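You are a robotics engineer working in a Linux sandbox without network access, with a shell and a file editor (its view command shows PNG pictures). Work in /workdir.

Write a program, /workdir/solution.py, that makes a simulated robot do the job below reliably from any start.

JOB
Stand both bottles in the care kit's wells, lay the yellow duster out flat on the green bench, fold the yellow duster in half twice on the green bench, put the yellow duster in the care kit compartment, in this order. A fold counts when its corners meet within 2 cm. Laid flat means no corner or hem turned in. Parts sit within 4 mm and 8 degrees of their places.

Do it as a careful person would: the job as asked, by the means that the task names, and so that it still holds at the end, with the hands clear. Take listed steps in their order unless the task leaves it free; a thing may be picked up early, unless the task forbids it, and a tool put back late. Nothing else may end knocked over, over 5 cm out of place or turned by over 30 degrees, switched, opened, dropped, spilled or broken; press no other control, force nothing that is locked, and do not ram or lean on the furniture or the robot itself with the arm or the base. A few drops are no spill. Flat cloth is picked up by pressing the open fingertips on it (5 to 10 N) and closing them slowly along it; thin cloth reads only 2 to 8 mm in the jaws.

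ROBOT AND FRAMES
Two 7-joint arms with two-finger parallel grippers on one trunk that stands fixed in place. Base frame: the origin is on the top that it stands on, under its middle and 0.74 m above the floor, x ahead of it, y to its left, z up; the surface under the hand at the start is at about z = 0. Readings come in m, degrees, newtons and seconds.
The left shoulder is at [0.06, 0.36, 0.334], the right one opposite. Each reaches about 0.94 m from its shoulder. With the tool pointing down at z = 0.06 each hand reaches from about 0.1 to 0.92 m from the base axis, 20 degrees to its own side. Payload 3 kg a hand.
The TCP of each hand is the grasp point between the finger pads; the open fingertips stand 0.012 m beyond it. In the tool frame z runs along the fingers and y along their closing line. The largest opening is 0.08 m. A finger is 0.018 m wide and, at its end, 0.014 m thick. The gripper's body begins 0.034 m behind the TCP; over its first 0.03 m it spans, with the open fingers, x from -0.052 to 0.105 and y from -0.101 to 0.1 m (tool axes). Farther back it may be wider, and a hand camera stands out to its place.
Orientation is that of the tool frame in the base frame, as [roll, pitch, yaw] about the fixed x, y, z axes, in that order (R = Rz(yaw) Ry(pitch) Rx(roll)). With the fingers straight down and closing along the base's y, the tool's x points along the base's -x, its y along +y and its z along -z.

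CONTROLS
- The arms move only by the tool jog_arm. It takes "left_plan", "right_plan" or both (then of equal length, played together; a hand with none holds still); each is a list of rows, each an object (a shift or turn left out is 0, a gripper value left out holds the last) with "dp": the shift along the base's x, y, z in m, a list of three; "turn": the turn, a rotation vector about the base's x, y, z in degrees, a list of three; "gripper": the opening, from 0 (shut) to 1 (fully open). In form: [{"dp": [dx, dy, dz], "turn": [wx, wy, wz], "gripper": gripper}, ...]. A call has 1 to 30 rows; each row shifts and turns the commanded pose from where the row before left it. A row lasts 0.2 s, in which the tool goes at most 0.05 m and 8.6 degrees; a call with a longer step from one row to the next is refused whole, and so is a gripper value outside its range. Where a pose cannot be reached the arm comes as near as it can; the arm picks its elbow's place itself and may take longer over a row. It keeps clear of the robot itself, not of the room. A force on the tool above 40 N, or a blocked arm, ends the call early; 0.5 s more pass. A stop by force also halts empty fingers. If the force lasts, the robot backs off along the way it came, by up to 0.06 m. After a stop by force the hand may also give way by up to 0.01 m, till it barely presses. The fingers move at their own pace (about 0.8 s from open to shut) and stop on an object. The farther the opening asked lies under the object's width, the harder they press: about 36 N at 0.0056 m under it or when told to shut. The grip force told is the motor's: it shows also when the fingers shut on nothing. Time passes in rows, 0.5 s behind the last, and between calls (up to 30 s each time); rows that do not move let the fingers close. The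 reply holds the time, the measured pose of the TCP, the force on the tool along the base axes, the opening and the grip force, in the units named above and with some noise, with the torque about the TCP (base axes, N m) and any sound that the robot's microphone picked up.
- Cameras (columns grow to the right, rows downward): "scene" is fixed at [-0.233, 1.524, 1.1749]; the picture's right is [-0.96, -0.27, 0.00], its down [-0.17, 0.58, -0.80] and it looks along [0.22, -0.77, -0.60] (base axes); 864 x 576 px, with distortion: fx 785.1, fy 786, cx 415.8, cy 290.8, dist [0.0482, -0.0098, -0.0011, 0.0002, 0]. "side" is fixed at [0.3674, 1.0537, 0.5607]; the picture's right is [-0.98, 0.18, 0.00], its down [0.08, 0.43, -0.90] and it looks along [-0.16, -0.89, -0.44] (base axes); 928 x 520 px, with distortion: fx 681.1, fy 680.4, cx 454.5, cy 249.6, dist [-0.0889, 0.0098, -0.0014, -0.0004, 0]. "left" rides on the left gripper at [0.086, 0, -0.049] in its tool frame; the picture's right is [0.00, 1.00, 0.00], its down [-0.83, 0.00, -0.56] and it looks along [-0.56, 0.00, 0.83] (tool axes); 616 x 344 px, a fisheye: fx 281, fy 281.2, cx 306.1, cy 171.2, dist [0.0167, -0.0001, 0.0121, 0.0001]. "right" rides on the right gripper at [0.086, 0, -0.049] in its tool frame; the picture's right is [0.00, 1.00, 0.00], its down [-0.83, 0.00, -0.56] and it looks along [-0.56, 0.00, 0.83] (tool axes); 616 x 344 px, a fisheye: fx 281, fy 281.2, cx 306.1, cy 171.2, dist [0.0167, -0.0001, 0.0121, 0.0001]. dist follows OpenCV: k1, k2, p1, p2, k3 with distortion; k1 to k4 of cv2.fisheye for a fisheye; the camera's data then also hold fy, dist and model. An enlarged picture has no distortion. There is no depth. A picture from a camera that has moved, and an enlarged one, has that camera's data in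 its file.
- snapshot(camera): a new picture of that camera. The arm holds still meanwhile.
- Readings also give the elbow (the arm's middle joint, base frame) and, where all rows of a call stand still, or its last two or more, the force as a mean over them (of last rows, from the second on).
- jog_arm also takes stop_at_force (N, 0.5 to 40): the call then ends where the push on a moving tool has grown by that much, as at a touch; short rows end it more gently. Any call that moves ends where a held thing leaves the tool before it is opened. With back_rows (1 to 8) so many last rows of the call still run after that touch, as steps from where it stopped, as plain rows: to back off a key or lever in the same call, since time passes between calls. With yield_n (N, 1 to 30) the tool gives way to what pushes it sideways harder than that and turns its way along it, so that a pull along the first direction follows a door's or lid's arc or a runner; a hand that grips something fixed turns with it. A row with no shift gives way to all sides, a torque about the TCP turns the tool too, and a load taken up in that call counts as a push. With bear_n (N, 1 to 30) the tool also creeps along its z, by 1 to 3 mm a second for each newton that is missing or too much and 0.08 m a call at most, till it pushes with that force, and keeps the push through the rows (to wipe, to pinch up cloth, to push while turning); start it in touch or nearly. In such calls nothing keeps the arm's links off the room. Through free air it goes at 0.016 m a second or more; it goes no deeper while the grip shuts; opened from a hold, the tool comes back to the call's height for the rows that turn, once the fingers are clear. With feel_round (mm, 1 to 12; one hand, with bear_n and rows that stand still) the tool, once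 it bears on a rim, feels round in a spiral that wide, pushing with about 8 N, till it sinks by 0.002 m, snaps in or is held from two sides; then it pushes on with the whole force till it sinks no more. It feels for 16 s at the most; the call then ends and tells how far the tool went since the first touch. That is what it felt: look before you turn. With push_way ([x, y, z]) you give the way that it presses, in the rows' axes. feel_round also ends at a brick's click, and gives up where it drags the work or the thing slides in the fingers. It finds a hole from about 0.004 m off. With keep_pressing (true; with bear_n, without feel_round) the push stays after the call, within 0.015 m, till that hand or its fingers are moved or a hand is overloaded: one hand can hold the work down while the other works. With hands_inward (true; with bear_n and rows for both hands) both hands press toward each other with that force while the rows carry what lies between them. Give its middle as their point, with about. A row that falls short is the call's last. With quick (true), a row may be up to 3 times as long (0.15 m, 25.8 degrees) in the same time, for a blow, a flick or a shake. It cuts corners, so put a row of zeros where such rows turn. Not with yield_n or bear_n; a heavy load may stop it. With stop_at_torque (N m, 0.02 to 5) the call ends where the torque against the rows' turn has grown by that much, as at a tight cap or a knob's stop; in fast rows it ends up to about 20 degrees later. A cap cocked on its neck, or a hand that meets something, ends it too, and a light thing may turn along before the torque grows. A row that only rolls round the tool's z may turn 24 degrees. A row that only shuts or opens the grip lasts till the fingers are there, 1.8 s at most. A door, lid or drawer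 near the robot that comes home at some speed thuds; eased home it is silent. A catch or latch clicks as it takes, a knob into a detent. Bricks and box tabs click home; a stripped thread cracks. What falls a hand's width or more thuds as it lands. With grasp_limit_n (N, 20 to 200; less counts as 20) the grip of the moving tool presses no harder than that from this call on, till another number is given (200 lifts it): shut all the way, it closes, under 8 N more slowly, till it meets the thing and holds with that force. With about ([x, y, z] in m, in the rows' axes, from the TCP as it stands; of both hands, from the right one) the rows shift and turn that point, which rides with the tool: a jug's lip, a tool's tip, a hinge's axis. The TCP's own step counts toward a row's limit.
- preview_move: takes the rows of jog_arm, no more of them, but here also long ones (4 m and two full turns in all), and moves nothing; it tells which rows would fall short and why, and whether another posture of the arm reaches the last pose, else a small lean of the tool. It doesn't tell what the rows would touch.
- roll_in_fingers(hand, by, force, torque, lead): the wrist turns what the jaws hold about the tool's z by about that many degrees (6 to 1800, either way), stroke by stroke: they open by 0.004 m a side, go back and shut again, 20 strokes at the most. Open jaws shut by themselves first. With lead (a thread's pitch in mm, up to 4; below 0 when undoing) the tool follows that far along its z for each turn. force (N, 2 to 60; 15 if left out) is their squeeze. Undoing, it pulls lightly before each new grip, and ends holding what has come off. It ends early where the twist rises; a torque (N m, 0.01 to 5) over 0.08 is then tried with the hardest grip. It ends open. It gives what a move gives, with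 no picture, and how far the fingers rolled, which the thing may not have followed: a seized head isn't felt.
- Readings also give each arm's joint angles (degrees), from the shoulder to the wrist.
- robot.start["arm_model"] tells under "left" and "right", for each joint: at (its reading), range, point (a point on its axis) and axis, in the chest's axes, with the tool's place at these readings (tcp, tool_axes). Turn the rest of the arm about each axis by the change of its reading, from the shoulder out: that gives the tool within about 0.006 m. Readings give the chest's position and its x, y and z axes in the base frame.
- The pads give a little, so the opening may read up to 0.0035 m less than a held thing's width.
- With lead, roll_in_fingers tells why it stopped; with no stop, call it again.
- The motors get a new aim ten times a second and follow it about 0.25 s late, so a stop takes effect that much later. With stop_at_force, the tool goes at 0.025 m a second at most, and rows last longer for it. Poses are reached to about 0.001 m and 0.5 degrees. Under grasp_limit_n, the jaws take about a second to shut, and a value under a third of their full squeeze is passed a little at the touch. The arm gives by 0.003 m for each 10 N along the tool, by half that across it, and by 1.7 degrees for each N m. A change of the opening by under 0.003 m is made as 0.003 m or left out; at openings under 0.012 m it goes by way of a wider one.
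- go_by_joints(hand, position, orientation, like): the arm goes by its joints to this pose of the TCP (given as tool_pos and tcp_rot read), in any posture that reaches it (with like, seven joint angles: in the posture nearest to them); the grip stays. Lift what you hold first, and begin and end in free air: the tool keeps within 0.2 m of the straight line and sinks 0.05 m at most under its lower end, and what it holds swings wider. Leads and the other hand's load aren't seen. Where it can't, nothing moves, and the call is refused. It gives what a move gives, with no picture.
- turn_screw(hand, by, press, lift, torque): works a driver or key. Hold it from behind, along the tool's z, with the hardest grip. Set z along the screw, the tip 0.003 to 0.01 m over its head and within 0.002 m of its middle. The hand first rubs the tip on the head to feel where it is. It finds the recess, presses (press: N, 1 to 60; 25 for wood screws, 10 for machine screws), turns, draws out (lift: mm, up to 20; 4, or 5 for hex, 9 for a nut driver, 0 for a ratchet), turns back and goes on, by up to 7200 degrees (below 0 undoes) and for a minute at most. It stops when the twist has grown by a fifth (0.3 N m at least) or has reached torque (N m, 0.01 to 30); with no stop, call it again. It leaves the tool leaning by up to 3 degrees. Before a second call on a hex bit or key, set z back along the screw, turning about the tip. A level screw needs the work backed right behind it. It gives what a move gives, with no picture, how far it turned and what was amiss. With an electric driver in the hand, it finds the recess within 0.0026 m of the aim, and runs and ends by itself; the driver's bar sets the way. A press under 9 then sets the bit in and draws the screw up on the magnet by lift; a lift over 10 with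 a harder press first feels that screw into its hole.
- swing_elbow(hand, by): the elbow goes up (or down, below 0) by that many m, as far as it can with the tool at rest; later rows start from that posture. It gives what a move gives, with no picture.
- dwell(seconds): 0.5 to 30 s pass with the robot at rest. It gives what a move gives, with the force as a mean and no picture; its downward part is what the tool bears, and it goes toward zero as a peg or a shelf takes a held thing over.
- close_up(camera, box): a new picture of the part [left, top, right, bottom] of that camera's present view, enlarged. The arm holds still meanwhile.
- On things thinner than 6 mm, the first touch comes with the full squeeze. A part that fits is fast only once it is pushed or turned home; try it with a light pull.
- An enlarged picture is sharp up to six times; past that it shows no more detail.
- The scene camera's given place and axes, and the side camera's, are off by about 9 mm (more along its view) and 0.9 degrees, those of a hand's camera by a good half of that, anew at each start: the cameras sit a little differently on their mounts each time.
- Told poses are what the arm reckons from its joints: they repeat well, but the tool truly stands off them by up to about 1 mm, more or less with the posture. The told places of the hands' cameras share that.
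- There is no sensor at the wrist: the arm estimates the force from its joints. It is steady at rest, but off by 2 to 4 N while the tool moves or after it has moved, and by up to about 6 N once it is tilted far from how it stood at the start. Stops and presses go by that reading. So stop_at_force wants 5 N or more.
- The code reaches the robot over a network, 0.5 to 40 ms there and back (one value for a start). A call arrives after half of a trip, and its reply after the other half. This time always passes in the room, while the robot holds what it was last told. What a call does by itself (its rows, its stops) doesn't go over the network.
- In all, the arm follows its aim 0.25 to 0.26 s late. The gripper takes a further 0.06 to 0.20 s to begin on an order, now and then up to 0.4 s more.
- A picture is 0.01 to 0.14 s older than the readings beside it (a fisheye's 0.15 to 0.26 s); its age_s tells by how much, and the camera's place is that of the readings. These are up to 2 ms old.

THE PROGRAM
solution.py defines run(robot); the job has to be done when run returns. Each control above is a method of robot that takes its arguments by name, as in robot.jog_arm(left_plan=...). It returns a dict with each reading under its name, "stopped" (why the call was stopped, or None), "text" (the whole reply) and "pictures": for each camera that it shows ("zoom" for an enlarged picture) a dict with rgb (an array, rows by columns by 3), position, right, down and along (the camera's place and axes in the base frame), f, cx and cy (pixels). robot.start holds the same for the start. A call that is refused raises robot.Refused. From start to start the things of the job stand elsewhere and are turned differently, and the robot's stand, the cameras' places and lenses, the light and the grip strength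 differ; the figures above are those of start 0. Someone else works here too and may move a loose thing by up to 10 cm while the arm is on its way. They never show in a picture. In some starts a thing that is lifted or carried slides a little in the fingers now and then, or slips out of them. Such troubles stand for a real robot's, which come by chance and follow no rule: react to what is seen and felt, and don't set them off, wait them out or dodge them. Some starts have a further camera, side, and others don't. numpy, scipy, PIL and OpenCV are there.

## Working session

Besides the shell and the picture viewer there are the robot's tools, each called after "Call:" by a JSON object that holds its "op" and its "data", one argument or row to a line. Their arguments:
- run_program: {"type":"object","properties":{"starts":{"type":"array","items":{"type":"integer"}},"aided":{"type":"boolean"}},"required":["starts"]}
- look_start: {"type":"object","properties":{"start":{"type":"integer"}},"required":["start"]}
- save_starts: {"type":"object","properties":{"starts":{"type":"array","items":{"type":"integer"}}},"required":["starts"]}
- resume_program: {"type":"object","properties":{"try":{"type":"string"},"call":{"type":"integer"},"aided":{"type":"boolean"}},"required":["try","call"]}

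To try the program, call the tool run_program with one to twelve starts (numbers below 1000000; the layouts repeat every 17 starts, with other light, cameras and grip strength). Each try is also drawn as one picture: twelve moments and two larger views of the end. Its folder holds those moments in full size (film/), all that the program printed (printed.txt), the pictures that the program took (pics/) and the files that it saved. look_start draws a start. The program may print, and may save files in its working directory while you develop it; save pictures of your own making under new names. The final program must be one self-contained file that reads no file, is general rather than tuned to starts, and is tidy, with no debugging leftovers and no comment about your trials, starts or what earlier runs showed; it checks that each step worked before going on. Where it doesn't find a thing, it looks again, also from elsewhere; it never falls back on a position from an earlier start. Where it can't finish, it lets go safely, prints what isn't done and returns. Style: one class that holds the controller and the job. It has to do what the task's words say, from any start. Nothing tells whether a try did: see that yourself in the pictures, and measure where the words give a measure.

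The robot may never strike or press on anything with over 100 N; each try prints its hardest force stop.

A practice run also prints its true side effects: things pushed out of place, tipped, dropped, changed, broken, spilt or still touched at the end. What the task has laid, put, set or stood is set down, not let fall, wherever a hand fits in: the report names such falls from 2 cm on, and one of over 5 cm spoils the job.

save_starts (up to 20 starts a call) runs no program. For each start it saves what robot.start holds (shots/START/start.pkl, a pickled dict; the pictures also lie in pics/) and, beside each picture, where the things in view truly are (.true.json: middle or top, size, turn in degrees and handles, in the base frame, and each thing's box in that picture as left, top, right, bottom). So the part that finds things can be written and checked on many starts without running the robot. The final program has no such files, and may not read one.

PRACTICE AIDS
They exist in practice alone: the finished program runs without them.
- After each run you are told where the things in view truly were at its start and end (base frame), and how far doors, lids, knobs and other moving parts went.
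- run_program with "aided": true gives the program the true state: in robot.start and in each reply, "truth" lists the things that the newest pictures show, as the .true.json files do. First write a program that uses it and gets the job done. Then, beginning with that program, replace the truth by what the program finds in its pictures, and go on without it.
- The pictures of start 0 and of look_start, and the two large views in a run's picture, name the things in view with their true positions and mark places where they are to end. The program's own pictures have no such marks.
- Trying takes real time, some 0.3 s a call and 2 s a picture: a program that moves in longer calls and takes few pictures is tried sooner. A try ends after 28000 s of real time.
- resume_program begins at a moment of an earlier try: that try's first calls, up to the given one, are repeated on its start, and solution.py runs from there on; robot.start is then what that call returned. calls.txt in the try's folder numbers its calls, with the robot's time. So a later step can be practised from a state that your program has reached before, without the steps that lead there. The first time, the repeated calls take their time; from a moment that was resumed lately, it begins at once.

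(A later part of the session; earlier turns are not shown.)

```bash
cd /workdir; cat src/20_motion.py
```

```text
class Job:
    """The controller of both arms and the job that it does."""

    def __init__(self, robot):
        self.robot = robot
        self.state = robot.start
        self.aim = {hand: pose_of((0, 0), 0) for hand in HANDS}
        for hand in HANDS:
            self.aim[hand] = self.measured(hand)
        self.camera_error = {hand: np.zeros(6) for hand in HANDS}
        self.bench_colour = {}
        self.free = np.zeros(MAP_SHAPE, np.uint8)
        self.overhang = np.zeros(MAP_SHAPE, bool)
        self.room = None
        self.walls = None
        self.kit = None
        self.bottles = {}
        self.load = {}
        self.pinch_width = {}
        self.laid = np.zeros(2)
        self.tugged = 0.0
        self.duster_place = np.array([0.36, 0.28])
        self.chance = np.random.default_rng(0)

    # ------------------------------------------------------------------ moving

    def measured(self, hand):
        """The pose as the arm reads it, with the opening last asked for."""
        position = self.state[hand + '_tool_pos']
        return oriented(changed(self.aim[hand], xy=position[:2], z=position[2]),
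                        Rotation.from_euler('xyz', self.state[hand + '_tcp_rot'], degrees=True))

    def move(self, *legs, step=0.045, **options):
        """Goes through legs, each {hand: pose} with an optional 'step' (m a row) or 'rows'.

        Returns whether the hands got to the last pose without a stop.
        """
        hands = [hand for hand in HANDS if any(hand in leg for leg in legs)]
        if not hands:
            return True
        track, turn = [{hand: self.aim[hand] for hand in hands}], 22.0 if 'quick' in options else 8.0
        for leg in legs:
            begin = track[-1]
            shift = {hand: leg.get(hand, begin[hand]) - begin[hand] for hand in hands}
            rows = max(leg.get('rows', 1), *(
                int(np.ceil(max(np.linalg.norm(d[:3]) / leg.get('step', step), np.linalg.norm(d[3:6]) / turn) - 1e-6))
                for d in shift.values()))
            for row in range(1, rows + 1):
                track.append({hand: changed(begin[hand] + shift[hand] * row / rows,
                                            opening=begin[hand][6] + shift[hand][6]) for hand in hands})
        while len(track) > 1:
            part = track[:31]
            if self.play(part, options):
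                track = track[len(part) - 1:]
            elif options or 'left the tool' not in str(self.state['stopped']) or not all(map(self.holds_cloth, hands)):
                return False
            else:
                done = np.argmin([sum(np.linalg.norm((stop[hand] - self.aim[hand])[:3]) for hand in hands) for stop in part])
                track = [{hand: self.aim[hand] for hand in hands}] + track[done + 1:]
                if len(track) > 1:
                    track.insert(1, {hand: (track[0][hand] + track[1][hand]) / 2 for hand in hands})
        return True

    @staticmethod
    def rows_along(poses):
        """The rows of a plan that leads from each pose to the next."""
        return [{'dp': (after - before)[:3].tolist(),
                 'turn': (rotation_of(after) * rotation_of(before).inv()).as_rotvec(degrees=True).tolist(),
                 'gripper': float(np.clip(after[6] / FULL_OPENING, 0, 1))} for before, after in zip(poses, poses[1:])]

    def play(self, track, options):
        """One call of jog_arm along a track of poses."""
        plans = {hand + '_plan': self.rows_along([stop[hand] for stop in track]) for hand in track[0]}
        self.state = self.robot.jog_arm(**plans, **options)
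        arrived = not self.state['stopped']
        for hand, goal in track[-1].items():
            self.aim[hand] = goal
            off = self.measured(hand) - goal
            if 'bear_n' not in options:
                arrived = arrived and np.linalg.norm(off[:3]) < 0.012 and np.linalg.norm(off[3:6]) < 5
        for hand, goal in track[-1].items():
            if not arrived or 'bear_n' in options:
                self.aim[hand] = self.measured(hand)
        return arrived

    def margins(self, hand, poses):
        """How far (m) each pose is from the arm's limits and from touching the room; below 0 is bad."""
        poses = np.atleast_2d(poses)
        balls, slack, _ = arm_balls(hand, poses)
        if hand in self.load:
            balls = np.concatenate([balls, self.load[hand] + np.pad(poses[:, None, :3], ((0, 0), (0, 0), (0, 1)))], axis=1)
        return np.minimum(slack, self.clearance(hand, balls))

    def clearance(self, hand, balls):
        """How far each set of an arm's balls is from the robot's trunk, the walls and the things on the bench."""
        x, y, z, radius = np.moveaxis(balls, 2, 0)
        gaps = [ball_gap(balls[:, :14], MAST_BALLS), (z - radius)[:, 2:].min(axis=1) + 0.006]
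        for owner in HANDS:
            gaps.append(ball_gap(balls[:, :14 if owner == hand else 20], BASE_BALLS + [*shoulder_of(owner), 0]))
        if self.room is not None:
            front, right = self.walls
            gaps.append((np.minimum(front - x - np.where(z > 0.2, 0.025, 0.0), y - right) - radius).min(axis=1))
            cells = np.clip(np.rint((balls[..., :2] - MAP_ORIGIN) / MAP_CELL).astype(int), 0, np.array(MAP_SHAPE) - 1)
            above = np.maximum(z - CLUTTER_HEIGHT, 0)
            gaps.append((np.hypot(self.room[cells[..., 0], cells[..., 1]], above) - radius).min(axis=1))
        if self.kit is not None:
            local = np.abs(turned(balls[..., :2] - self.kit[:2], -self.kit[2]))
            outside = np.linalg.norm(np.maximum(local - KIT_HALF, 0), axis=-1)
            clear = np.hypot(outside, np.maximum(z - KIT_TOP, 0)) - radius
            inside = np.abs(turned(balls[:, :2, :2] - self.on_kit(COMPARTMENT_MIDDLE), -self.kit[2]))
            clear[:, :2] = np.maximum(clear[:, :2], (COMPARTMENT_HALF - inside).min(axis=(1, 2))[:, None] - radius[:, :2])
            gaps.append(clear.min(axis=1) + 0.004)
        for name, (place, floor) in self.bottles.items():
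            outside = np.maximum(np.linalg.norm(balls[..., :2] - place, axis=-1) - BOTTLES[name]['radius'], 0)
            gaps.append((np.hypot(outside, np.maximum(z - floor - BOTTLES[name]['height'], 0)) - radius).min(axis=1))
        return np.min(gaps, axis=0)

    def pair_margins(self, poses):
        """The margins of both arms at {hand: poses}, which includes the gap between them."""
        poses = {hand: np.atleast_2d(poses.get(hand, self.aim[hand])) for hand in HANDS}
        gap = ball_gap(*(arm_balls(hand, poses[hand])[0] for hand in HANDS)) - 0.005
        return np.minimum(gap, np.minimum(*(self.margins(hand, poses[hand]) for hand in HANDS)))

    def feasible(self, legs, allowance=0.002):
        """Whether the arms reach these legs without touching anything."""
        tracks = {hand: [leg.get(hand, self.resting(hand)) for leg in legs] for hand in HANDS}
        return self.pair_margins(tracks).min() > -allowance

    def on_kit(self, local):
        return self.kit[:2] + turned(local, self.kit[2])

    def carry(self, hand, goal):
        """Takes a loaded hand to the goal: up to the goal's height, and across past everything."""
        first = changed(self.aim[hand], z=max(self.aim[hand][2], goal[2]))
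        middle = (first + goal) / 2
        vias = np.array([changed(middle, xy=middle[:2] + shift) for shift in grid(*[np.arange(-3, 4) * 0.05] * 2)])
        share = np.linspace(0, 1, 9)[1:, None, None]
        samples = np.concatenate([first + (vias - first) * share, vias + (goal - vias) * share[:-1]])
        ends = min(0.008, *self.margins(hand, [first, goal]))
        lack = np.maximum(ends - self.margins(hand, samples.reshape(-1, 7)).reshape(-1, len(vias)).min(axis=0), 0)
        length = sum(np.linalg.norm((vias - end)[:, :2], axis=1) for end in (first, goal))
        return self.move({hand: first}, {hand: vias[np.argmin(length + 100 * lack)]}, {hand: goal}, step=0.012)

    def arm_at(self, hand, joints):
        """The TCP, the tool's axes, the wrist and the elbow at each row of joint angles."""
        start = self.robot.start
        model, joints = start['arm_model'][hand], np.atleast_2d(joints)
        tips = model['tcp'] + np.vstack([np.zeros(3), model['tool_axes']])
        points = np.tile([model['point'][3], model['point'][5], *tips], (len(joints), 1, 1))
        for index in reversed(range(7)):
            turn = Rotation.from_rotvec(np.outer(model['at'][index] - joints[:, index], unit(model['axis'][index])), degrees=True)
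            beyond, pivot = slice((index > 2) + (index > 4), None), model['point'][index]
            points[:, beyond] = (points[:, beyond] - pivot) @ turn.as_matrix() + pivot
        points += start['chest position']
        return points[:, 2], (points[:, 3:] - points[:, 2:3]).transpose(0, 2, 1), points[:, 1], points[:, 0]

    def joints_for(self, hand, pose):
        """The joint angles that reach a pose with the elbow up, or None."""
        axes, direction = rotation_of(pose).as_matrix(), bearing(pose[:3] - shoulder_of(hand))

        def misfit(joints):
            places, turns, _, _ = self.arm_at(hand, joints)
            return np.concatenate([places[0] - pose[:3], 0.2 * (turns[0] - axes).ravel(), joints[2:3] * 1e-4])

        guess = [-SIDE[hand] * direction, 10, 0, 110, 0, 60, SIDE[hand] * (pose[3] - direction)]
        fit = least_squares(misfit, np.clip(guess, *JOINT_LIMITS), bounds=JOINT_LIMITS, max_nfev=40)
        return fit.x if np.abs(fit.fun[:12]).max() < 0.002 else None

    def stations(self, hand, goal):
        """(pose, joint angles) by which an arm may pass, from where it is to a goal; None if that is out of reach."""
        here = self.aim[hand]
        poses = [self.resting(hand)] + [changed(pose, z=max(pose[2] + 0.06, 0.24)) for pose in (here, goal)]
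        poses += [changed((here + goal) / 2, z=0.3, pitch=0, roll=0), changed(self.resting(hand), yaw=goal[3], pitch=0), goal]
        stations = [(here, np.array(self.state[hand + '_joint angles']))]
        stations += [(pose, self.joints_for(hand, pose)) for pose in poses]
        return None if stations[-1][1] is None else [station for station in stations if station[1] is not None]

    def swing_costs(self, hand, stations):
        """For each pair of stations: the arm's balls on the way by the joints, and what that way costs."""
        joints = np.array([station[1] for station in stations])
        shifts = joints[None] - joints[:, None]
        samples = joints[:, None, None] + shifts[:, :, None] * np.linspace(0, 1, 15)[:, None]
        places, axes, wrist, elbow = self.arm_at(hand, samples.reshape(-1, 7))
        balls = enclosing_balls(hand, places, axes, np.full(len(places), FULL_OPENING), wrist, elbow)
        gaps = np.minimum(self.clearance(hand, balls), places[:, 2] - 0.06).reshape(samples.shape[:3])
        lack = np.maximum(np.minimum(0.012, gaps[..., [0, -1]].min(axis=2) - 0.002) - gaps.min(axis=2), 0)
        span = np.abs(shifts).max(axis=2)
        costs = np.where(span < 4, 0.01, 1 + span / 60) + 1000 * (lack + np.maximum(-gaps[..., -1], 0))
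        return balls.reshape(*samples.shape[:3], -1, 4), costs

    def swings(self, goals, barred):
        """The (hand, pose, joint angles) by which the arms get to their goals, one move after another, or None."""
        stations = {hand: self.stations(hand, goals[hand]) for hand in HANDS}
        if None in stations.values():
            return None
        ways = {hand: self.swing_costs(hand, stations[hand]) for hand in HANDS}
        counts = [len(stations[hand]) for hand in HANDS]
        graph = np.zeros(counts * 2)
        for hand, parked in itertools.product(HANDS, range(max(counts))):
            if parked < len(stations[OTHER[hand]]):
                moving, standing = ways[hand][0], ways[OTHER[hand]][0][parked, parked, 0]
                tips = np.linalg.norm(moving[..., :2, :3].mean(axis=-2) - standing[:2, :3].mean(axis=0), axis=-1)
                gaps = np.minimum(ball_gap(moving, standing), tips - SWING_DISTANCE)
                costs = ways[hand][1] + 300 * np.maximum(0.012 - gaps[..., 1:].min(axis=2), 0)
                poses = np.array([station[0][:6] for station in stations[hand]])
                for ends in barred[hand]:
                    costs += 50 * np.outer(*(np.abs(poses - end[:6]).max(axis=1) < 0.01 for end in ends))
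                costs[1:, 0] = 0
                graph[np.s_[:, parked, :, parked] if hand == LEFT else np.s_[parked, :, parked, :]] += costs
        previous = dijkstra(graph.reshape(np.prod(counts), -1), indices=0, return_predecessors=True)[1]
        node, moves = len(previous) - 1, []
        while node > 0:
            after, node = divmod(node, counts[1]), previous[node]
            which = int(after[0] == node // counts[1])
            moves.insert(0, (HANDS[which], *stations[HANDS[which]][after[which]]))
        return moves

    def travel(self, goals):
        """Takes empty hands to their goals through free air; a hand without a goal goes to rest.

        Returns whether they got there.
        """
        goals = {hand: goals.get(hand, self.resting(hand)) for hand in HANDS}
        barred = {hand: [] for hand in HANDS}
        for attempt in range(5):
            self.shift(self.parted(self.aim))
            if attempt == 3:
                self.shift({hand: changed(pose, pose[:2] + [0, 0.08 * SIDE[hand]], max(pose[2], 0.24))
                            for hand, pose in self.aim.items() if SIDE[hand] * pose[1] < 0.3})
            moves = self.swings(self.parted(goals), barred)
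            if moves is None:
                break
            for hand, pose, joints in moves:
                begin = self.aim[hand]
                if not self.swing(hand, pose, joints):
                    barred[hand].append((begin, pose))
                    break
            else:
                if self.shift(goals):
                    return True
        log('RES travel failed', goals)
        return False

    def shift(self, poses):
        """Moves those hands that aren't at these poses yet."""
        return self.move({hand: pose for hand, pose in poses.items() if not np.allclose(pose, self.aim[hand], atol=1e-3)})

    @staticmethod
    def parted(poses):
        """The poses of both hands raised and drawn apart as far as a move by the joints wants."""
        line = poses[LEFT][:3] - poses[RIGHT][:3]
        away = unit(line[:2]) * max(SWING_DISTANCE + 0.03 - np.linalg.norm(line), 0) / 2
        return {hand: changed(pose, pose[:2] + SIDE[hand] * away, max(pose[2], TRAVEL_HEIGHT)) for hand, pose in poses.items()}

    def swing(self, hand, pose, joints):
        """Moves an arm by its joints, unless it is nearly there. Returns whether it arrived."""
        if np.abs(joints - self.state[hand + '_joint angles']).max() < 4:
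            return True
        try:
            self.state = self.robot.go_by_joints(hand=hand, position=pose[:3].tolist(), like=joints.tolist(),
                                                 orientation=rotation_of(pose).as_euler('xyz', degrees=True).tolist())
        except self.robot.Refused as refusal:
            log('RES refused', refusal, hand, pose, joints, self.state[hand + '_joint angles'])
            line = np.linspace(self.aim[hand], changed(pose, opening=self.aim[hand][6]), 12)
            return self.pair_margins({hand: line}).min() > 0 and self.move({hand: line[-1]})
        self.aim[hand] = changed(pose, opening=self.aim[hand][6])
        log('   swing', hand, pose, joints, self.state[hand + '_joint angles'], self.measured(hand) - pose, self.state['stopped'])
        if self.state['stopped']:
            self.aim[hand] = self.measured(hand)
        return not self.state['stopped']

    def reachable(self, legs):
        """Whether the robot expects to get through these legs from where it is."""
        plans = {hand + '_plan': self.rows_along([self.aim[hand]] + [leg[hand] for leg in legs]) for hand in legs[0]}
        text = self.robot.preview_move(**plans)['text']
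        log('RES preview' if 'fall short' in text else '  preview', text)
        return 'fall short' not in text

    def lean_options(self, hand, track, leans):
        """Each pose of a track in all leans, and what each costs; on the bench both fingertips stay level."""
        poses = changed(np.repeat(track[:, None], len(leans), axis=1), pitch=leans[:, 0], roll=leans[:, 1])
        costs = np.where(track[:, 2:3] < 0.03, (leans[:, 0] / 20) ** 2 + 100 * np.abs(leans[:, 1]),
                         np.sum((leans / 60) ** 2, axis=1))
        balls, _, twist = arm_balls(hand, poses.reshape(-1, 7))
        outward = track[:, :2] - shoulder_of(hand)[:2]
        outward = np.repeat(outward / np.linalg.norm(outward, axis=1, keepdims=True), len(leans), axis=0)
        cramped = np.maximum(-0.13 - np.sum((balls[:, ELBOW, :2] - shoulder_of(hand)[:2]) * outward, axis=1), 0)
        lack = np.maximum(0.01 - self.margins(hand, poses.reshape(-1, 7)), 0)
        strain = 1000 * lack + 15 * cramped + np.maximum(twist - 65, 0) / 12
        return poses, costs + strain.reshape(costs.shape), balls.reshape(*costs.shape, -1, 4)

    def best_leans(self, options, stiffness=0.005):
        """The cost and {hand: track} of the leans that suit both arms; a hand without options rests.

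        Each degree by which a lean changes along the way costs as much as stiffness.
        """
        options, leans = dict(options), LEANS[len(options)]
        count = len(next(iter(options.values()))[0])
        for hand in set(HANDS) - set(options):
            rest = self.resting(hand)
            options[hand] = [np.tile(part, (count,) + (1,) * part.ndim) for part in (
                rest[None], np.zeros(1), arm_balls(hand, rest)[0])]
        (left, left_costs, left_balls), (right, right_costs, right_balls) = (options[hand] for hand in HANDS)
        gap = ball_gap(left_balls[:, :, None], right_balls[:, None])
        costs = (left_costs[:, :, None] + right_costs[:, None] + 600 * np.maximum(0.005 - gap, 0)
                 + 40 * np.maximum(0.03 - gap, 0)).reshape(count, -1)
        pairs = np.array(np.unravel_index(np.arange(costs.shape[1]), gap.shape[1:]))
        change = stiffness * sum(np.abs(leans[:, None] - leans).sum(axis=2)[np.ix_(picks, picks)] for picks in pairs)
        for stop in range(1, count):
            costs[stop] += (costs[stop - 1] + change).min(axis=1)
        path = [np.argmin(costs[-1])]
        for stop in reversed(range(count - 1)):
            path.insert(0, np.argmin(costs[stop] + change[path[0]]))
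        return costs[-1].min(), {LEFT: left[range(count), pairs[0, path]], RIGHT: right[range(count), pairs[1, path]]}

    def leaned(self, tracks, stiffness=0.005):
        """The legs along {hand: track}, with leans that keep the arms within reach and off everything."""
        options = {hand: self.lean_options(hand, np.array(track), LEANS[len(tracks)]) for hand, track in tracks.items()}
        leaned = self.best_leans(options, stiffness)[1]
        return [dict(zip(tracks, poses)) for poses in zip(*(leaned[hand] for hand in tracks))]

    def plans_for(self, ways, stiffness=0.005):
        """Yields plans for these ways, the cheapest first, with hands, yaws and leans picked.

        A way is (cost, tracks, plays): one or two tracks of upright poses, and by how many degrees the yaw of
        each may differ. A plan is the cost, the way's index, and the legs, whose hands come in the tracks' order.
        """
        candidates, ready = [], []
        for index, (cost, tracks, plays) in enumerate(ways):
            options = [{hand: [] for hand in HANDS} for _ in tracks]
            for (number, track), hand in itertools.product(enumerate(tracks), HANDS):
                for flip, play in itertools.product(range(-360, 361, 180), {-plays[number], 0, plays[number]}):
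                    yaws = track[:, 3] + flip + play
                    if np.abs(yaws).max() < 200:
                        option = self.lean_options(hand, changed(track, yaw=yaws), LEANS[len(tracks)])
                        crossing = np.maximum(-SIDE[hand] * track[:, 1], 0)
                        crossing = 4 * crossing.mean() + 60 * max(crossing.max() - 0.17, 0)
                        options[number][hand].append((abs(play) / 60 + np.abs(yaws).mean() / 200 + crossing, option))
            for hands in itertools.permutations(HANDS, len(tracks)):
                for choice in itertools.product(*(option[hand] for option, hand in zip(options, hands))):
                    extra = cost + sum(part[0] for part in choice)
                    bound = extra + sum(part[1][1].min(axis=1).sum() for part in choice)
                    candidates.append((bound, extra, index, {hand: part[1] for hand, part in zip(hands, choice)}))
        for bound, extra, index, options in sorted(candidates, key=lambda candidate: candidate[0])[:24]:
            while ready and ready[0][0] <= bound:
                yield ready.pop(0)
            cost, tracks = self.best_leans(options, stiffness)
            ready.append((cost + extra, index, [dict(zip(options, poses)) for poses in zip(*map(tracks.get, options))]))
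            ready.sort(key=lambda plan: plan[0])
        yield from ready

    def approach(self, plans, limit, checked=1):
        """Goes above the start of the first plan that costs less than limit and whose first legs the robot reaches.

        Returns its index and legs, or None for both.
        """
        for cost, index, legs in itertools.islice(plans, 4):
            log('  option', round(cost, 1), index, legs[0])
            if cost > limit:
                break
            if self.travel(self.above(legs[0], 0.05)) and self.reachable(legs[:checked]):
                self.note(legs[0], cost)
                return index, legs
        return None, None

    @staticmethod
    def resting(hand):
        """A pose high on the hand's own side, out of the other's way."""
        return pose_of((0.5, 0.37 * SIDE[hand]), 0.3, 0, 10)

    def rests(self, hand):
        return np.allclose(self.aim[hand], self.resting(hand), atol=0.01)
```

```bash
cd /workdir; cat src/30_seeing.py; grep -n "RES" runs/076_start207/log.txt | tail -42 | cut -c1-200
```

```text
    # ------------------------------------------------------------------ seeing

    def picture(self, hand, target=None, width=360):
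        """An enlarged view, so many pixels of the hand's camera wide, around a point if one is given."""
        camera = self.robot.start['pictures'][hand]
        size = np.array(camera['rgb'].shape[1::-1])
        middle = size * [0.5, 0.39]
        if target is not None:
            pose = self.measured(hand)
            rotation = rotation_of(pose)
            middle = pixels_of(dict(camera, place=pose[:3] + rotation.apply(CAMERA_MOUNT),
                                    axes=rotation.apply(CAMERA_AXES).T), target)
        middle = np.clip(middle, [width / 2, 40], size - [width / 2, 40])
        half = np.minimum(width / 2, np.minimum(middle, size - middle))
        box = [int(value) for value in (*(middle - half), *(middle + half))]
        view = self.robot.close_up(camera=hand, box=box)['pictures']['zoom']
        view = self.placed(dict(view, hand=hand), self.camera_error[hand])
        self.add_colours(view)
        self.hide_fingers(view)
        return view

    @staticmethod
    def placed(view, error):
        """The view with its camera's place and axes corrected by the mounting error."""
        axes = np.array([view['right'], view['down'], view['along']], float).T
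        return dict(view, place=np.array(view['position']) + axes @ error[:3],
                    axes=axes @ Rotation.from_rotvec(error[3:]).as_matrix())

    def add_colours(self, view):
        """Adds log redness, blueness and brightness, each measured against the green bench."""
        red, green, blue = np.moveaxis(np.log(blurred(view['rgb'], 0.8) + 4), 2, 0)
        colours = np.dstack([red - green, blue - green, green])
        lit = colours[::3, ::3].reshape(-1, 3)
        lit = lit[(lit[:, 2] > np.log(35)) & (lit[:, 1] < 0.05)]
        known = self.bench_colour.get(view['hand'])
        limit = np.percentile(lit[:, 0], 5) + 0.12 if known is None else known[0] + 0.12
        bench = lit[lit[:, 0] < limit]
        if known is None or len(bench) > 3000:
            self.bench_colour[view['hand']] = np.median(bench, axis=0)
        view['red'], view['blue'], view['light'] = np.moveaxis(colours - self.bench_colour[view['hand']], 2, 0)
        view['bench'] = (view['red'] < 0.14) & (np.abs(view['blue']) < 0.17) & (view['light'] > -1.2)
        view['yellow'] = (view['blue'] < -0.33) & (view['red'] > 0.15)
        smooth = blurred(view['rgb'], 0.8) / np.exp(self.bench_colour[view['hand']][2])
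        view['smooth'] = np.dstack([smooth, np.ones(smooth.shape[:2])]).astype(np.float32)

    def hide_fingers(self, view):
        """Marks the part of a view that the hand's own fingers may cover."""
        pose = self.measured(view['hand'])
        half = self.state[view['hand'] + '_opening'] / 2
        hidden = np.zeros(view['bench'].shape, np.uint8)
        for side in (-1, 1):
            corners = grid([-0.012, 0.012], side * (half + np.array([-0.002, 0.018])), [-0.04, 0.014])
            corners[:, 1] += side * 0.012 * (corners[:, 2] < 0) * (np.abs(corners[:, 1]) > half + 0.01)
            pixels = pixels_of(view, pose[:3] + rotation_of(pose).apply(corners))
            cv2.fillConvexPoly(hidden, cv2.convexHull(np.clip(pixels, -5000, 5000).astype(np.int32)), 1)
        view['hidden'] = hidden > 0
        view['smooth'][view['hidden'], 3] = 0

    def calibrate(self, views):
        """Finds how the hand cameras truly sit, so that the bench's grain agrees between views."""
        patch, search = 36, 12
        grains = []
        for view in views:
            grain = top_view(view, blurred(view['light'], 0.8), MAP_ORIGIN, MAP_SHAPE, MAP_CELL)
            bench = top_view(view, view['bench'], MAP_ORIGIN, MAP_SHAPE, MAP_CELL) > 0.99
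            bench = cv2.erode(bench.astype(np.uint8), disc(4)).astype(np.float32)
            grain = (grain - blurred(grain * bench, 3.5) / np.maximum(blurred(bench, 3.5), 1e-3)) * bench
            grains.append((np.clip(grain, -0.04, 0.04), cv2.blur(bench, (patch, patch), anchor=(0, 0)) > 0.85))
        matches = []
        for a, b in itertools.combinations(range(len(views)), 2):
            pairs = []
            for row, column in np.argwhere((grains[a][1] & grains[b][1])[::14, ::14]) * 14:
                around = grains[b][0][max(row - search, 0):row + patch + search,
                                      max(column - search, 0):column + patch + search]
                if around.shape != (patch + 2 * search,) * 2:
                    continue
                scores = cv2.matchTemplate(around, grains[a][0][row:row + patch, column:column + patch],
                                           cv2.TM_CCOEFF_NORMED)
                peak = peak_of(scores)
                if peak is not None and scores.max() > 0.33:
                    middle = np.array([row, column]) + (patch - 1) / 2
                    pairs.append([middle, middle + peak - search])
            if len(pairs) > 3:
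                points = np.pad(MAP_ORIGIN + MAP_CELL * np.array(pairs), ((0, 0), (0, 0), (0, 1)))
                matches.append([(views[i], pixels_of(views[i], points[:, k])) for k, i in enumerate((a, b))])
        spread = np.tile([0.003] * 3 + [0.005] * 3, 2)

        def misfit(scaled):
            error = dict(zip(HANDS, (scaled * spread).reshape(2, 6)))
            gaps = [np.subtract(*(on_level(self.placed(view, error[view['hand']]), pixels, 0.0)
                                  for view, pixels in match)).ravel() for match in matches]
            return np.concatenate([*gaps, scaled * 0.001])

        scaled = np.zeros(12)
        for tolerance in (0.004, 0.001):
            scaled = least_squares(misfit, scaled, loss='cauchy', f_scale=tolerance, diff_step=1e-3).x
        self.camera_error = dict(zip(HANDS, (scaled * spread).reshape(2, 6)))
        return [self.placed(view, self.camera_error[view['hand']]) for view in views]

    def kit_outline(self, cell):
        """The kit and a margin around it, as a polygon on the map in cells of this size."""
        outline = self.on_kit(SQUARE * (KIT_HALF + 0.02))
        return np.rint((outline - MAP_ORIGIN) / cell)[:, ::-1].astype(np.int32)

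    def map_bench(self, views):
        """Adds the bench that these views show to the map of free room."""
        for view in views:
            seen = top_view(view, view['bench'], MAP_ORIGIN, MAP_SHAPE, MAP_CELL) > 0.5
            self.free |= cv2.morphologyEx(seen.astype(np.uint8), cv2.MORPH_OPEN, disc(3))
        for place, _ in self.bottles.values():
            cv2.circle(self.free, np.rint((place - MAP_ORIGIN) / MAP_CELL)[::-1].astype(int).tolist(), 25, 1, -1)
        self.free |= cv2.dilate(max((self.cloth_mask(view, MAP_CELL) for view in views), key=np.sum), disc(3))
        _, parts, stats, _ = cv2.connectedComponentsWithStats(self.free)
        bench = parts == 1 + np.argmax(stats[1:, cv2.CC_STAT_AREA])
        self.walls = (MAP_ORIGIN[0] + MAP_CELL * np.flatnonzero(bench.sum(axis=1) > 40)[-1] - 0.008,
                      MAP_ORIGIN[1] + MAP_CELL * np.flatnonzero(bench.sum(axis=0) > 40)[0] + 0.008)
        free = (bench & ~self.overhang).astype(np.uint8)
        if self.kit is not None:
            cv2.fillPoly(free, [self.kit_outline(MAP_CELL)], 1)
        free = cv2.morphologyEx(free, cv2.MORPH_CLOSE, disc(4))
        self.room = cv2.distanceTransform(free, cv2.DIST_L2, 5) * MAP_CELL

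    def map_overhangs(self, views):
        """Marks the brush's red handle, which juts out over bench that is seen to be free."""
        votes = sum(top_view(view, view['red'] > 0.66, MAP_ORIGIN, MAP_SHAPE, MAP_CELL, HANDLE_HEIGHT) for view in views)
        votes[:round((self.walls[0] - 0.13 - MAP_ORIGIN[0]) / MAP_CELL)] = 0
        self.overhang = cv2.dilate((votes > 2.5).astype(np.uint8), disc(2)) > 0

    def cloth_mask(self, view, cell):
        """The duster's silhouette on the map, in cells of this size."""
        shape = np.rint(np.array(MAP_SHAPE) * MAP_CELL / cell).astype(int)
        yellow = top_view(view, view['yellow'], MAP_ORIGIN, shape, cell, 0.002) > 0.5
        bench = top_view(view, view['bench'], MAP_ORIGIN, shape, cell, 0.002) > 0.5
        if self.kit is not None:
            bench = cv2.fillPoly(bench.astype(np.uint8), [self.kit_outline(cell)], 1)
        count, parts, stats, _ = cv2.connectedComponentsWithStats(yellow.astype(np.uint8))
        mask = np.zeros(shape, np.uint8)
        for part in 1 + np.argsort(-stats[1:, cv2.CC_STAT_AREA])[:min(count - 1, 4)]:
            piece = (parts == part).astype(np.uint8)
            rim = cv2.dilate(piece, disc(round(0.01 / cell))) > cv2.dilate(piece, disc(round(0.004 / cell)))
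            if piece.sum() * cell ** 2 > 0.004 and bench[rim].mean() > 0.4:
                outlines, _ = cv2.findContours(piece, cv2.RETR_EXTERNAL, cv2.CHAIN_APPROX_NONE)
                return cv2.drawContours(mask, outlines, -1, 1, -1)
        return mask

    def find_kit(self, views):
        """The kit's (x, y, yaw) from its colours and then its edges, or None; once known, it is sought nearby."""
        cell, shape = 2 * MAP_CELL, np.array(MAP_SHAPE) // 2
        body, floor = np.zeros((2, *shape), np.float32)
        for view in views:
            red = (view['red'] > 0.6) & (view['blue'] > -0.02) & ~view['hidden']
            wood = (view['red'] > 0.28) & (view['light'] < 0.3) & ~view['yellow'] & ~view['hidden']
            levels = [top_view(view, 1.0 * (red | wood) - view['bench'], MAP_ORIGIN, shape, cell, z) for z in (0, KIT_TOP)]
            body += np.min(levels, axis=0)
            floor += top_view(view, red, MAP_ORIGIN, shape, cell, KIT_TOP / 2)
        places = MAP_ORIGIN + cell * grid(*map(np.arange, shape)).reshape(*shape, 2)
        offsets = cell * grid(*[np.arange(-50, 51)] * 2).reshape(101, 101, 2)
        yaws, away = np.arange(0.0, 360, 3), np.zeros(shape)
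        if self.kit is not None:
            yaws, away = self.kit[2] + np.arange(-39.0, 40, 3), np.linalg.norm(places - self.kit[:2], axis=2)
        found = []
        for yaw in yaws:
            local = turned(offsets, -yaw)
            outside = (np.abs(local) - KIT_HALF).max(axis=2)
            inside = np.all(np.abs(local - COMPARTMENT_MIDDLE) < COMPARTMENT_HALF, axis=2)
            kernels = (2.0 * (outside < 0) - (outside < 0.03), 2.0 * inside - (outside < 0))
            scores = sum(cv2.filter2D(np.clip(image, -1, 1), -1, kernel) for image, kernel in zip((body, floor), kernels))
            scores = scores * cell ** 2 - 0.01 * away - (away > 0.15)
            found.append((scores.max(), *places.reshape(-1, 2)[np.argmax(scores)], wrapped(yaw)))
        score, *kit = max(found)
        if score < (0.06 if self.kit is None else 0.008):
            return None
        views = sorted(views, key=lambda view: np.linalg.norm(view['place'][:2] - kit[:2]))[:4]
        fits = [self.fit_kit(views, np.array(kit), 0.003)]
        if self.kit is not None and np.linalg.norm(self.kit[:2] - kit[:2]) < 0.02:
            edges, strength = self.fit_kit(views, self.kit, 0.001)
            fits.append((edges, 1.15 * strength))
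        log('   kit score', score, np.array(kit), fits)
        return max(fits, key=lambda fit: fit[1])[0]

    def follow_kit(self, views):
        """Updates where the kit and the bottles in it stand. Returns whether it was seen."""
        kit = self.find_kit(views)
        if kit is not None:
            self.kit = kit
            self.bottles.update({name: (self.on_kit(BOTTLES[name]['well']), floor)
                                 for name, (_, floor) in self.bottles.items() if floor})
        return kit is not None

    @staticmethod
    def fit_kit(views, start, step):
        """Moves the kit's model onto the edges in these views."""
        ring = np.array([heading(angle) for angle in range(0, 360, 15)])
        outlines = []
        for view in views:
            camera = turned(view['place'][:2] - start[:2], -start[2])
            points = [raised(bottle['well'] + ring * (bottle['radius'] + 0.001), KIT_TOP) for bottle in BOTTLES.values()]
            normals = [ring, ring]
            for normal in np.array([[1, 0], [0, 1], [-1, 0], [0, -1]]):
                line = (normal + np.outer(np.linspace(-0.9, 0.9, 16), across(normal))) * KIT_HALF
                points.append(raised(line, KIT_TOP if camera @ normal < np.abs(normal) @ KIT_HALF else 0.0))
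                normals.append(np.tile(normal, (16, 1)))
            outlines.append((np.concatenate(points), raised(turned(np.concatenate(normals), start[2]), 0.0)))

        def score(candidates, gap):
            total = 0
            for view, (points, normals) in zip(views, outlines):
                places = np.array([kit[:2] + turned(points[:, :2], kit[2]) for kit in candidates])
                total = total + edge_strength(view, raised(places, points[:, 2]), normals, gap)
            return total / len(views)

        return climbed(score, start, (step, step, step * 400))

    @staticmethod
    def bottle_likeness(view, bottle, places, floor):
        """How well (0 to 1) the colours in a view fit this bottle standing at each place."""
        neutral = (view['red'] > 0.05) & (view['red'] < 0.45) & (view['blue'] > -0.12) & ~view['hidden']
        toward = view['place'][:2] - places
        toward /= np.linalg.norm(toward, axis=1, keepdims=True) + 1e-9

        def mean_of(image, radius, z, angles):
            points = np.stack([places + radius * turned(toward, angle) for angle in angles], axis=1)
            return sampled(view, image.astype(np.float32), raised(points, floor + z)).mean(axis=1)

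        cap = (0.006, bottle['height'] - 0.002, range(0, 360, 60))
        shoulder = (0.7 * bottle['radius'] + 0.3 * CAP_RADIUS, bottle['height'] - CAP_HEIGHT - 0.7 * SHOULDER_HEIGHT,
                    range(-75, 76, 30))
        likeness = mean_of(neutral, *cap) * mean_of(neutral if bottle['white'] else view['yellow'], *shoulder)
        cap_light = mean_of(view['light'], *cap)
        if not bottle['white']:
            return likeness * (cap_light < 0.4)
        return (likeness * mean_of(view['light'] > 0.15, *shoulder)
                * np.clip((mean_of(view['light'], *shoulder) - cap_light) / 0.4, 0, 1))

    def find_bottle(self, views, name, near=None, floor=0.0):
        """Where this bottle stands, or None; near limits the search to the reach of a nudge."""
        bottle = BOTTLES[name]
        if near is None:
            places = grid(np.arange(0.1, self.walls[0], 0.003), np.arange(self.walls[1], 0.15, 0.003))
        else:
            places = near + grid(*[np.arange(-0.13, 0.13, 0.002)] * 2)
        likeness = np.array([self.bottle_likeness(view, bottle, places, floor) for view in views])
        best = np.argmax(likeness.sum(axis=0))
        witnesses = [view for view, like in zip(views, likeness[:, best]) if like > 0.5]
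        if len(witnesses) < min(2, len(views)):
            return None
        fits = [self.fit_bottle(witnesses, bottle, places[best], floor)]
        if near is not None and np.linalg.norm(places[best] - near) < 0.025:
            place, strength = self.fit_bottle(witnesses, bottle, near, floor)
            fits.append((place, 1.15 * strength))
        log('   bottle fits', near, fits)
        return max(fits, key=lambda fit: fit[1])[0]

    @staticmethod
    def fit_bottle(views, bottle, start, floor):
        """Moves a standing bottle's model onto the edges in these views."""
        outlines = []
        top, radius = bottle['height'], bottle['radius']
        for view in views:
            toward = view['place'][:2] - start
            points, normals = [], []
            for size, low, high in ((radius, 0.03, top - CAP_HEIGHT - SHOULDER_HEIGHT), (CAP_RADIUS, top - CAP_HEIGHT, top)):
                tangent = np.degrees(np.arccos(min(size / np.linalg.norm(toward), 1)))
                for side, z in itertools.product((-1, 1), np.linspace(low, high, 10)):
                    normals.append(heading(bearing(toward) + side * tangent))
                    points.append([*(size * normals[-1]), floor + z])
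            for size, z, facing in ((CAP_RADIUS, top - 0.0005, 180), (CAP_RADIUS, top - CAP_HEIGHT, 0),
                                    (radius, bottle['label'][1], 0)):
                for angle in np.linspace(-70, 70, 14):
                    normals.append(heading(bearing(toward) + facing + angle))
                    points.append([*(size * normals[-1]), floor + z])
            outlines.append((np.array(points), raised(normals, 0.0)))

        def score(candidates, gap):
            return np.mean([edge_strength(view, raised(candidates, 0.0)[:, None] + points, normals, gap)
                            for view, (points, normals) in zip(views, outlines)], axis=0)

        return climbed(score, start, (0.0015, 0.0015))

    def survey(self):
        """Looks over the bench from several poses with both hands, calibrates, and finds the things."""
        views = []
        for x, y, z, yaw, pitch, roll in ((0.42, 0.33, 0.4, 0, 15, 0), (0.45, 0.22, 0.33, -65, 25, 0),
                                          (0.4, 0.36, 0.3, 35, 5, 0), (0.44, 0.2, 0.36, 0, 18, 12)):
            self.move({hand: pose_of((x, side * y), z, side * yaw, pitch, side * roll) for hand, side in SIDE.items()},
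                      {'rows': 1})
            views += [self.picture(hand) for hand in HANDS]
        views = self.calibrate(views)
        self.map_bench(views)
        self.map_overhangs(views)
        self.kit = self.find_kit(views)
        for name in BOTTLES:
            place = self.find_bottle(views, name)
            if place is not None:
                self.bottles[name] = (place, 0.0)
        self.map_bench(views)

    def look_at(self, hand, target, distance=0.3, yaw=None, width=300):
        """Takes a picture of a point from about that far, from a pose that is free and close by."""
        options = grid(np.arange(-180, 181, 15), [5, 15, 26, 36, 46], [-20, 0, 20], [distance, distance * 1.12])
        poses = np.column_stack([np.zeros((len(options), 3)), options[:, :3], np.full(len(options), FULL_OPENING)])
        sight = np.array([-np.sin(np.radians(28)), 0, np.cos(np.radians(28))])
        poses[:, :3] = target - rotation_of(poses).apply(CAMERA_MOUNT + options[:, 3:] * sight)
        aside = {OTHER[hand]: self.resting(OTHER[hand])}
        cost = (np.abs(poses[:, 3] - (self.aim[hand][3] if yaw is None else yaw)) / (90 if yaw is None else 30)
                + np.hypot(poses[:, 4] - 26, poses[:, 5]) / 20 + options[:, 3] / distance
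                + 300 * np.maximum(0.012 - self.pair_margins({hand: poses, **aside}), 0))
        self.travel({hand: poses[np.argmin(cost)]})
        return self.picture(hand, target, width)

    def check_kit(self):
        """Looks at the kit again, since it may have been moved; from elsewhere too, if it isn't seen."""
        views = []
        for yaw, distance in ((None, 0.4), (45, 0.46), (-45, 0.46)):
            views.append(self.look_at(RIGHT, raised(self.kit[:2], KIT_TOP), distance, yaw, 340))
            if self.follow_kit(views):
                return self.map_bench(views)
        raise Trouble('the care kit is not to be seen')
769:RES note 23 slide 1.9 0.26 0.26 call 426 rt 1758
782:RES overhang 0.225 0.333
783:RES RESULT F2  d01 d23 d12 d30 d02 d13 [ 9. 15.  4.  8. 12. 13.] [0.165 0.166] 0.94
784:RES note 24 F2 0 0.26 0.26 call 434 rt 1781
799:RES preview right hand would fall short: row 5, 6 (row 5: the arm would meet the robot's body; short by 0.044 m and 4.0 degrees; another posture of the arm reaches the last pose)
806:RES preview right hand would fall short: row 6 (row 6: joint 4 at its end (1 is at the shoulder); short by 0.055 m and 85.0 degrees; another posture of the arm reaches the last pose)
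815:RES preview left hand would fall short: row 4, 5, 6 (row 4: the arm would meet the robot's body; short by 0.018 m and 0.0 degrees; no clear posture reaches the last pose from here; it does with th
820:RES preview left hand would fall short: row 5, 6 (row 5: the arm would meet the robot's body; short by 0.037 m and 4.0 degrees; no clear posture reaches the last pose from here; it does with the t
822:RES entry 18.5 (array([ 0.253, -0.43 ]), 105, 0.08) 0 ['right']
829:RES note 25 slide 1.9 0.26 0.26 call 458 rt 1814
842:RES overhang 0.224 0.333
843:RES RESULT F2  d01 d23 d12 d30 d02 d13 [ 9. 14.  3.  9. 11. 14.] [0.166 0.166] 0.94
844:RES note 26 F2 0 0.26 0.27 call 466 rt 1838
859:RES preview right hand would fall short: row 5, 6 (row 5: the arm would meet the robot's body; short by 0.041 m and 4.0 degrees; another posture of the arm reaches the last pose)
866:RES preview right hand would fall short: row 6 (row 6: joint 4 at its end (1 is at the shoulder); short by 0.055 m and 85.0 degrees; another posture of the arm reaches the last pose)
875:RES preview left hand would fall short: row 4, 5, 6 (row 4: the arm would meet the robot's body; short by 0.019 m and 0.0 degrees; no clear posture reaches the last pose from here; it does with th
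880:RES preview left hand would fall short: row 5, 6 (row 5: the arm would meet the robot's body; short by 0.034 m and 3.0 degrees; no clear posture reaches the last pose from here; it does with the t
882:RES entry 18.7 (array([ 0.253, -0.429]), 105, 0.08) 0 ['right']
889:RES note 27 slide 1.9 0.26 0.27 call 490 rt 1876
902:RES overhang 0.224 0.332
903:RES RESULT F2  d01 d23 d12 d30 d02 d13 [10. 15.  3.  9. 12. 15.] [0.165 0.166] 0.94
904:RES note 28 F2 0 0.259 0.26 call 498 rt 1901
919:RES preview right hand would fall short: row 5, 6 (row 5: the arm would meet the robot's body; short by 0.044 m and 4.0 degrees; another posture of the arm reaches the last pose)
924:RES preview right hand would fall short: row 6 (row 6: joint 4 at its end (1 is at the shoulder); short by 0.055 m and 85.0 degrees; another posture of the arm reaches the last pose)
933:RES preview left hand would fall short: row 4, 5, 6 (row 4: the arm would meet the robot's body; short by 0.018 m and 0.0 degrees; no clear posture reaches the last pose from here; it does with th
938:RES preview left hand would fall short: row 5, 6 (row 5: the arm would meet the robot's body; short by 0.036 m and 3.0 degrees; no clear posture reaches the last pose from here; it does with the t
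940:RES entry 18.5 (array([ 0.253, -0.43 ]), 105, 0.08) 0 ['right']
947:RES note 29 slide 1.9 0.259 0.26 call 521 rt 1939
960:RES overhang 0.225 0.332
961:RES RESULT F2  d01 d23 d12 d30 d02 d13 [10. 15.  3.  8. 12. 14.] [0.165 0.166] 0.94
962:RES note 30 F2 0 0.259 0.26 call 529 rt 1962
977:RES preview right hand would fall short: row 5, 6 (row 5: the arm would meet the robot's body; short by 0.044 m and 4.0 degrees; another posture of the arm reaches the last pose)
984:RES preview right hand would fall short: row 6 (row 6: joint 4 at its end (1 is at the shoulder); short by 0.055 m and 85.0 degrees; another posture of the arm reaches the last pose)
993:RES preview left hand would fall short: row 4, 5, 6 (row 4: the arm would meet the robot's body; short by 0.018 m and 0.0 degrees; no clear posture reaches the last pose from here; it does with th
998:RES preview left hand would fall short: row 5, 6 (row 5: the arm would meet the robot's body; short by 0.036 m and 3.0 degrees; no clear posture reaches the last pose from here; it does with the t
1000:RES entry 18.7 (array([ 0.253, -0.43 ]), 105, 0.08) 0 ['right']
1007:RES note 31 slide 1.9 0.259 0.26 call 553 rt 2000
1039:RES note 32 hang 12.8 0.26 0.26 call 570 rt 2041
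1046:RES pinch 0 {'left': (0.003, 3.4, array([ 0.094, -0.037, 11.809, 50.   ,  0.05 ]))}
1065:RES note 33 hem 3.9 0.336 0.34 call 584 rt 2161
1074:RES pinch 0 {'right': (0.003, 25.6, array([ 0.405, -0.066, 40.019, 10.   ,  0.044])), 'left': (0.0022, 26.0, array([   0.517,    0.203, -107.776,   10.   ,    0.044]))}
1077:RES stretch 0.292 0.311 [0.6, -3.1, -1.0] [-1.1, 2.0, -0.3]
```

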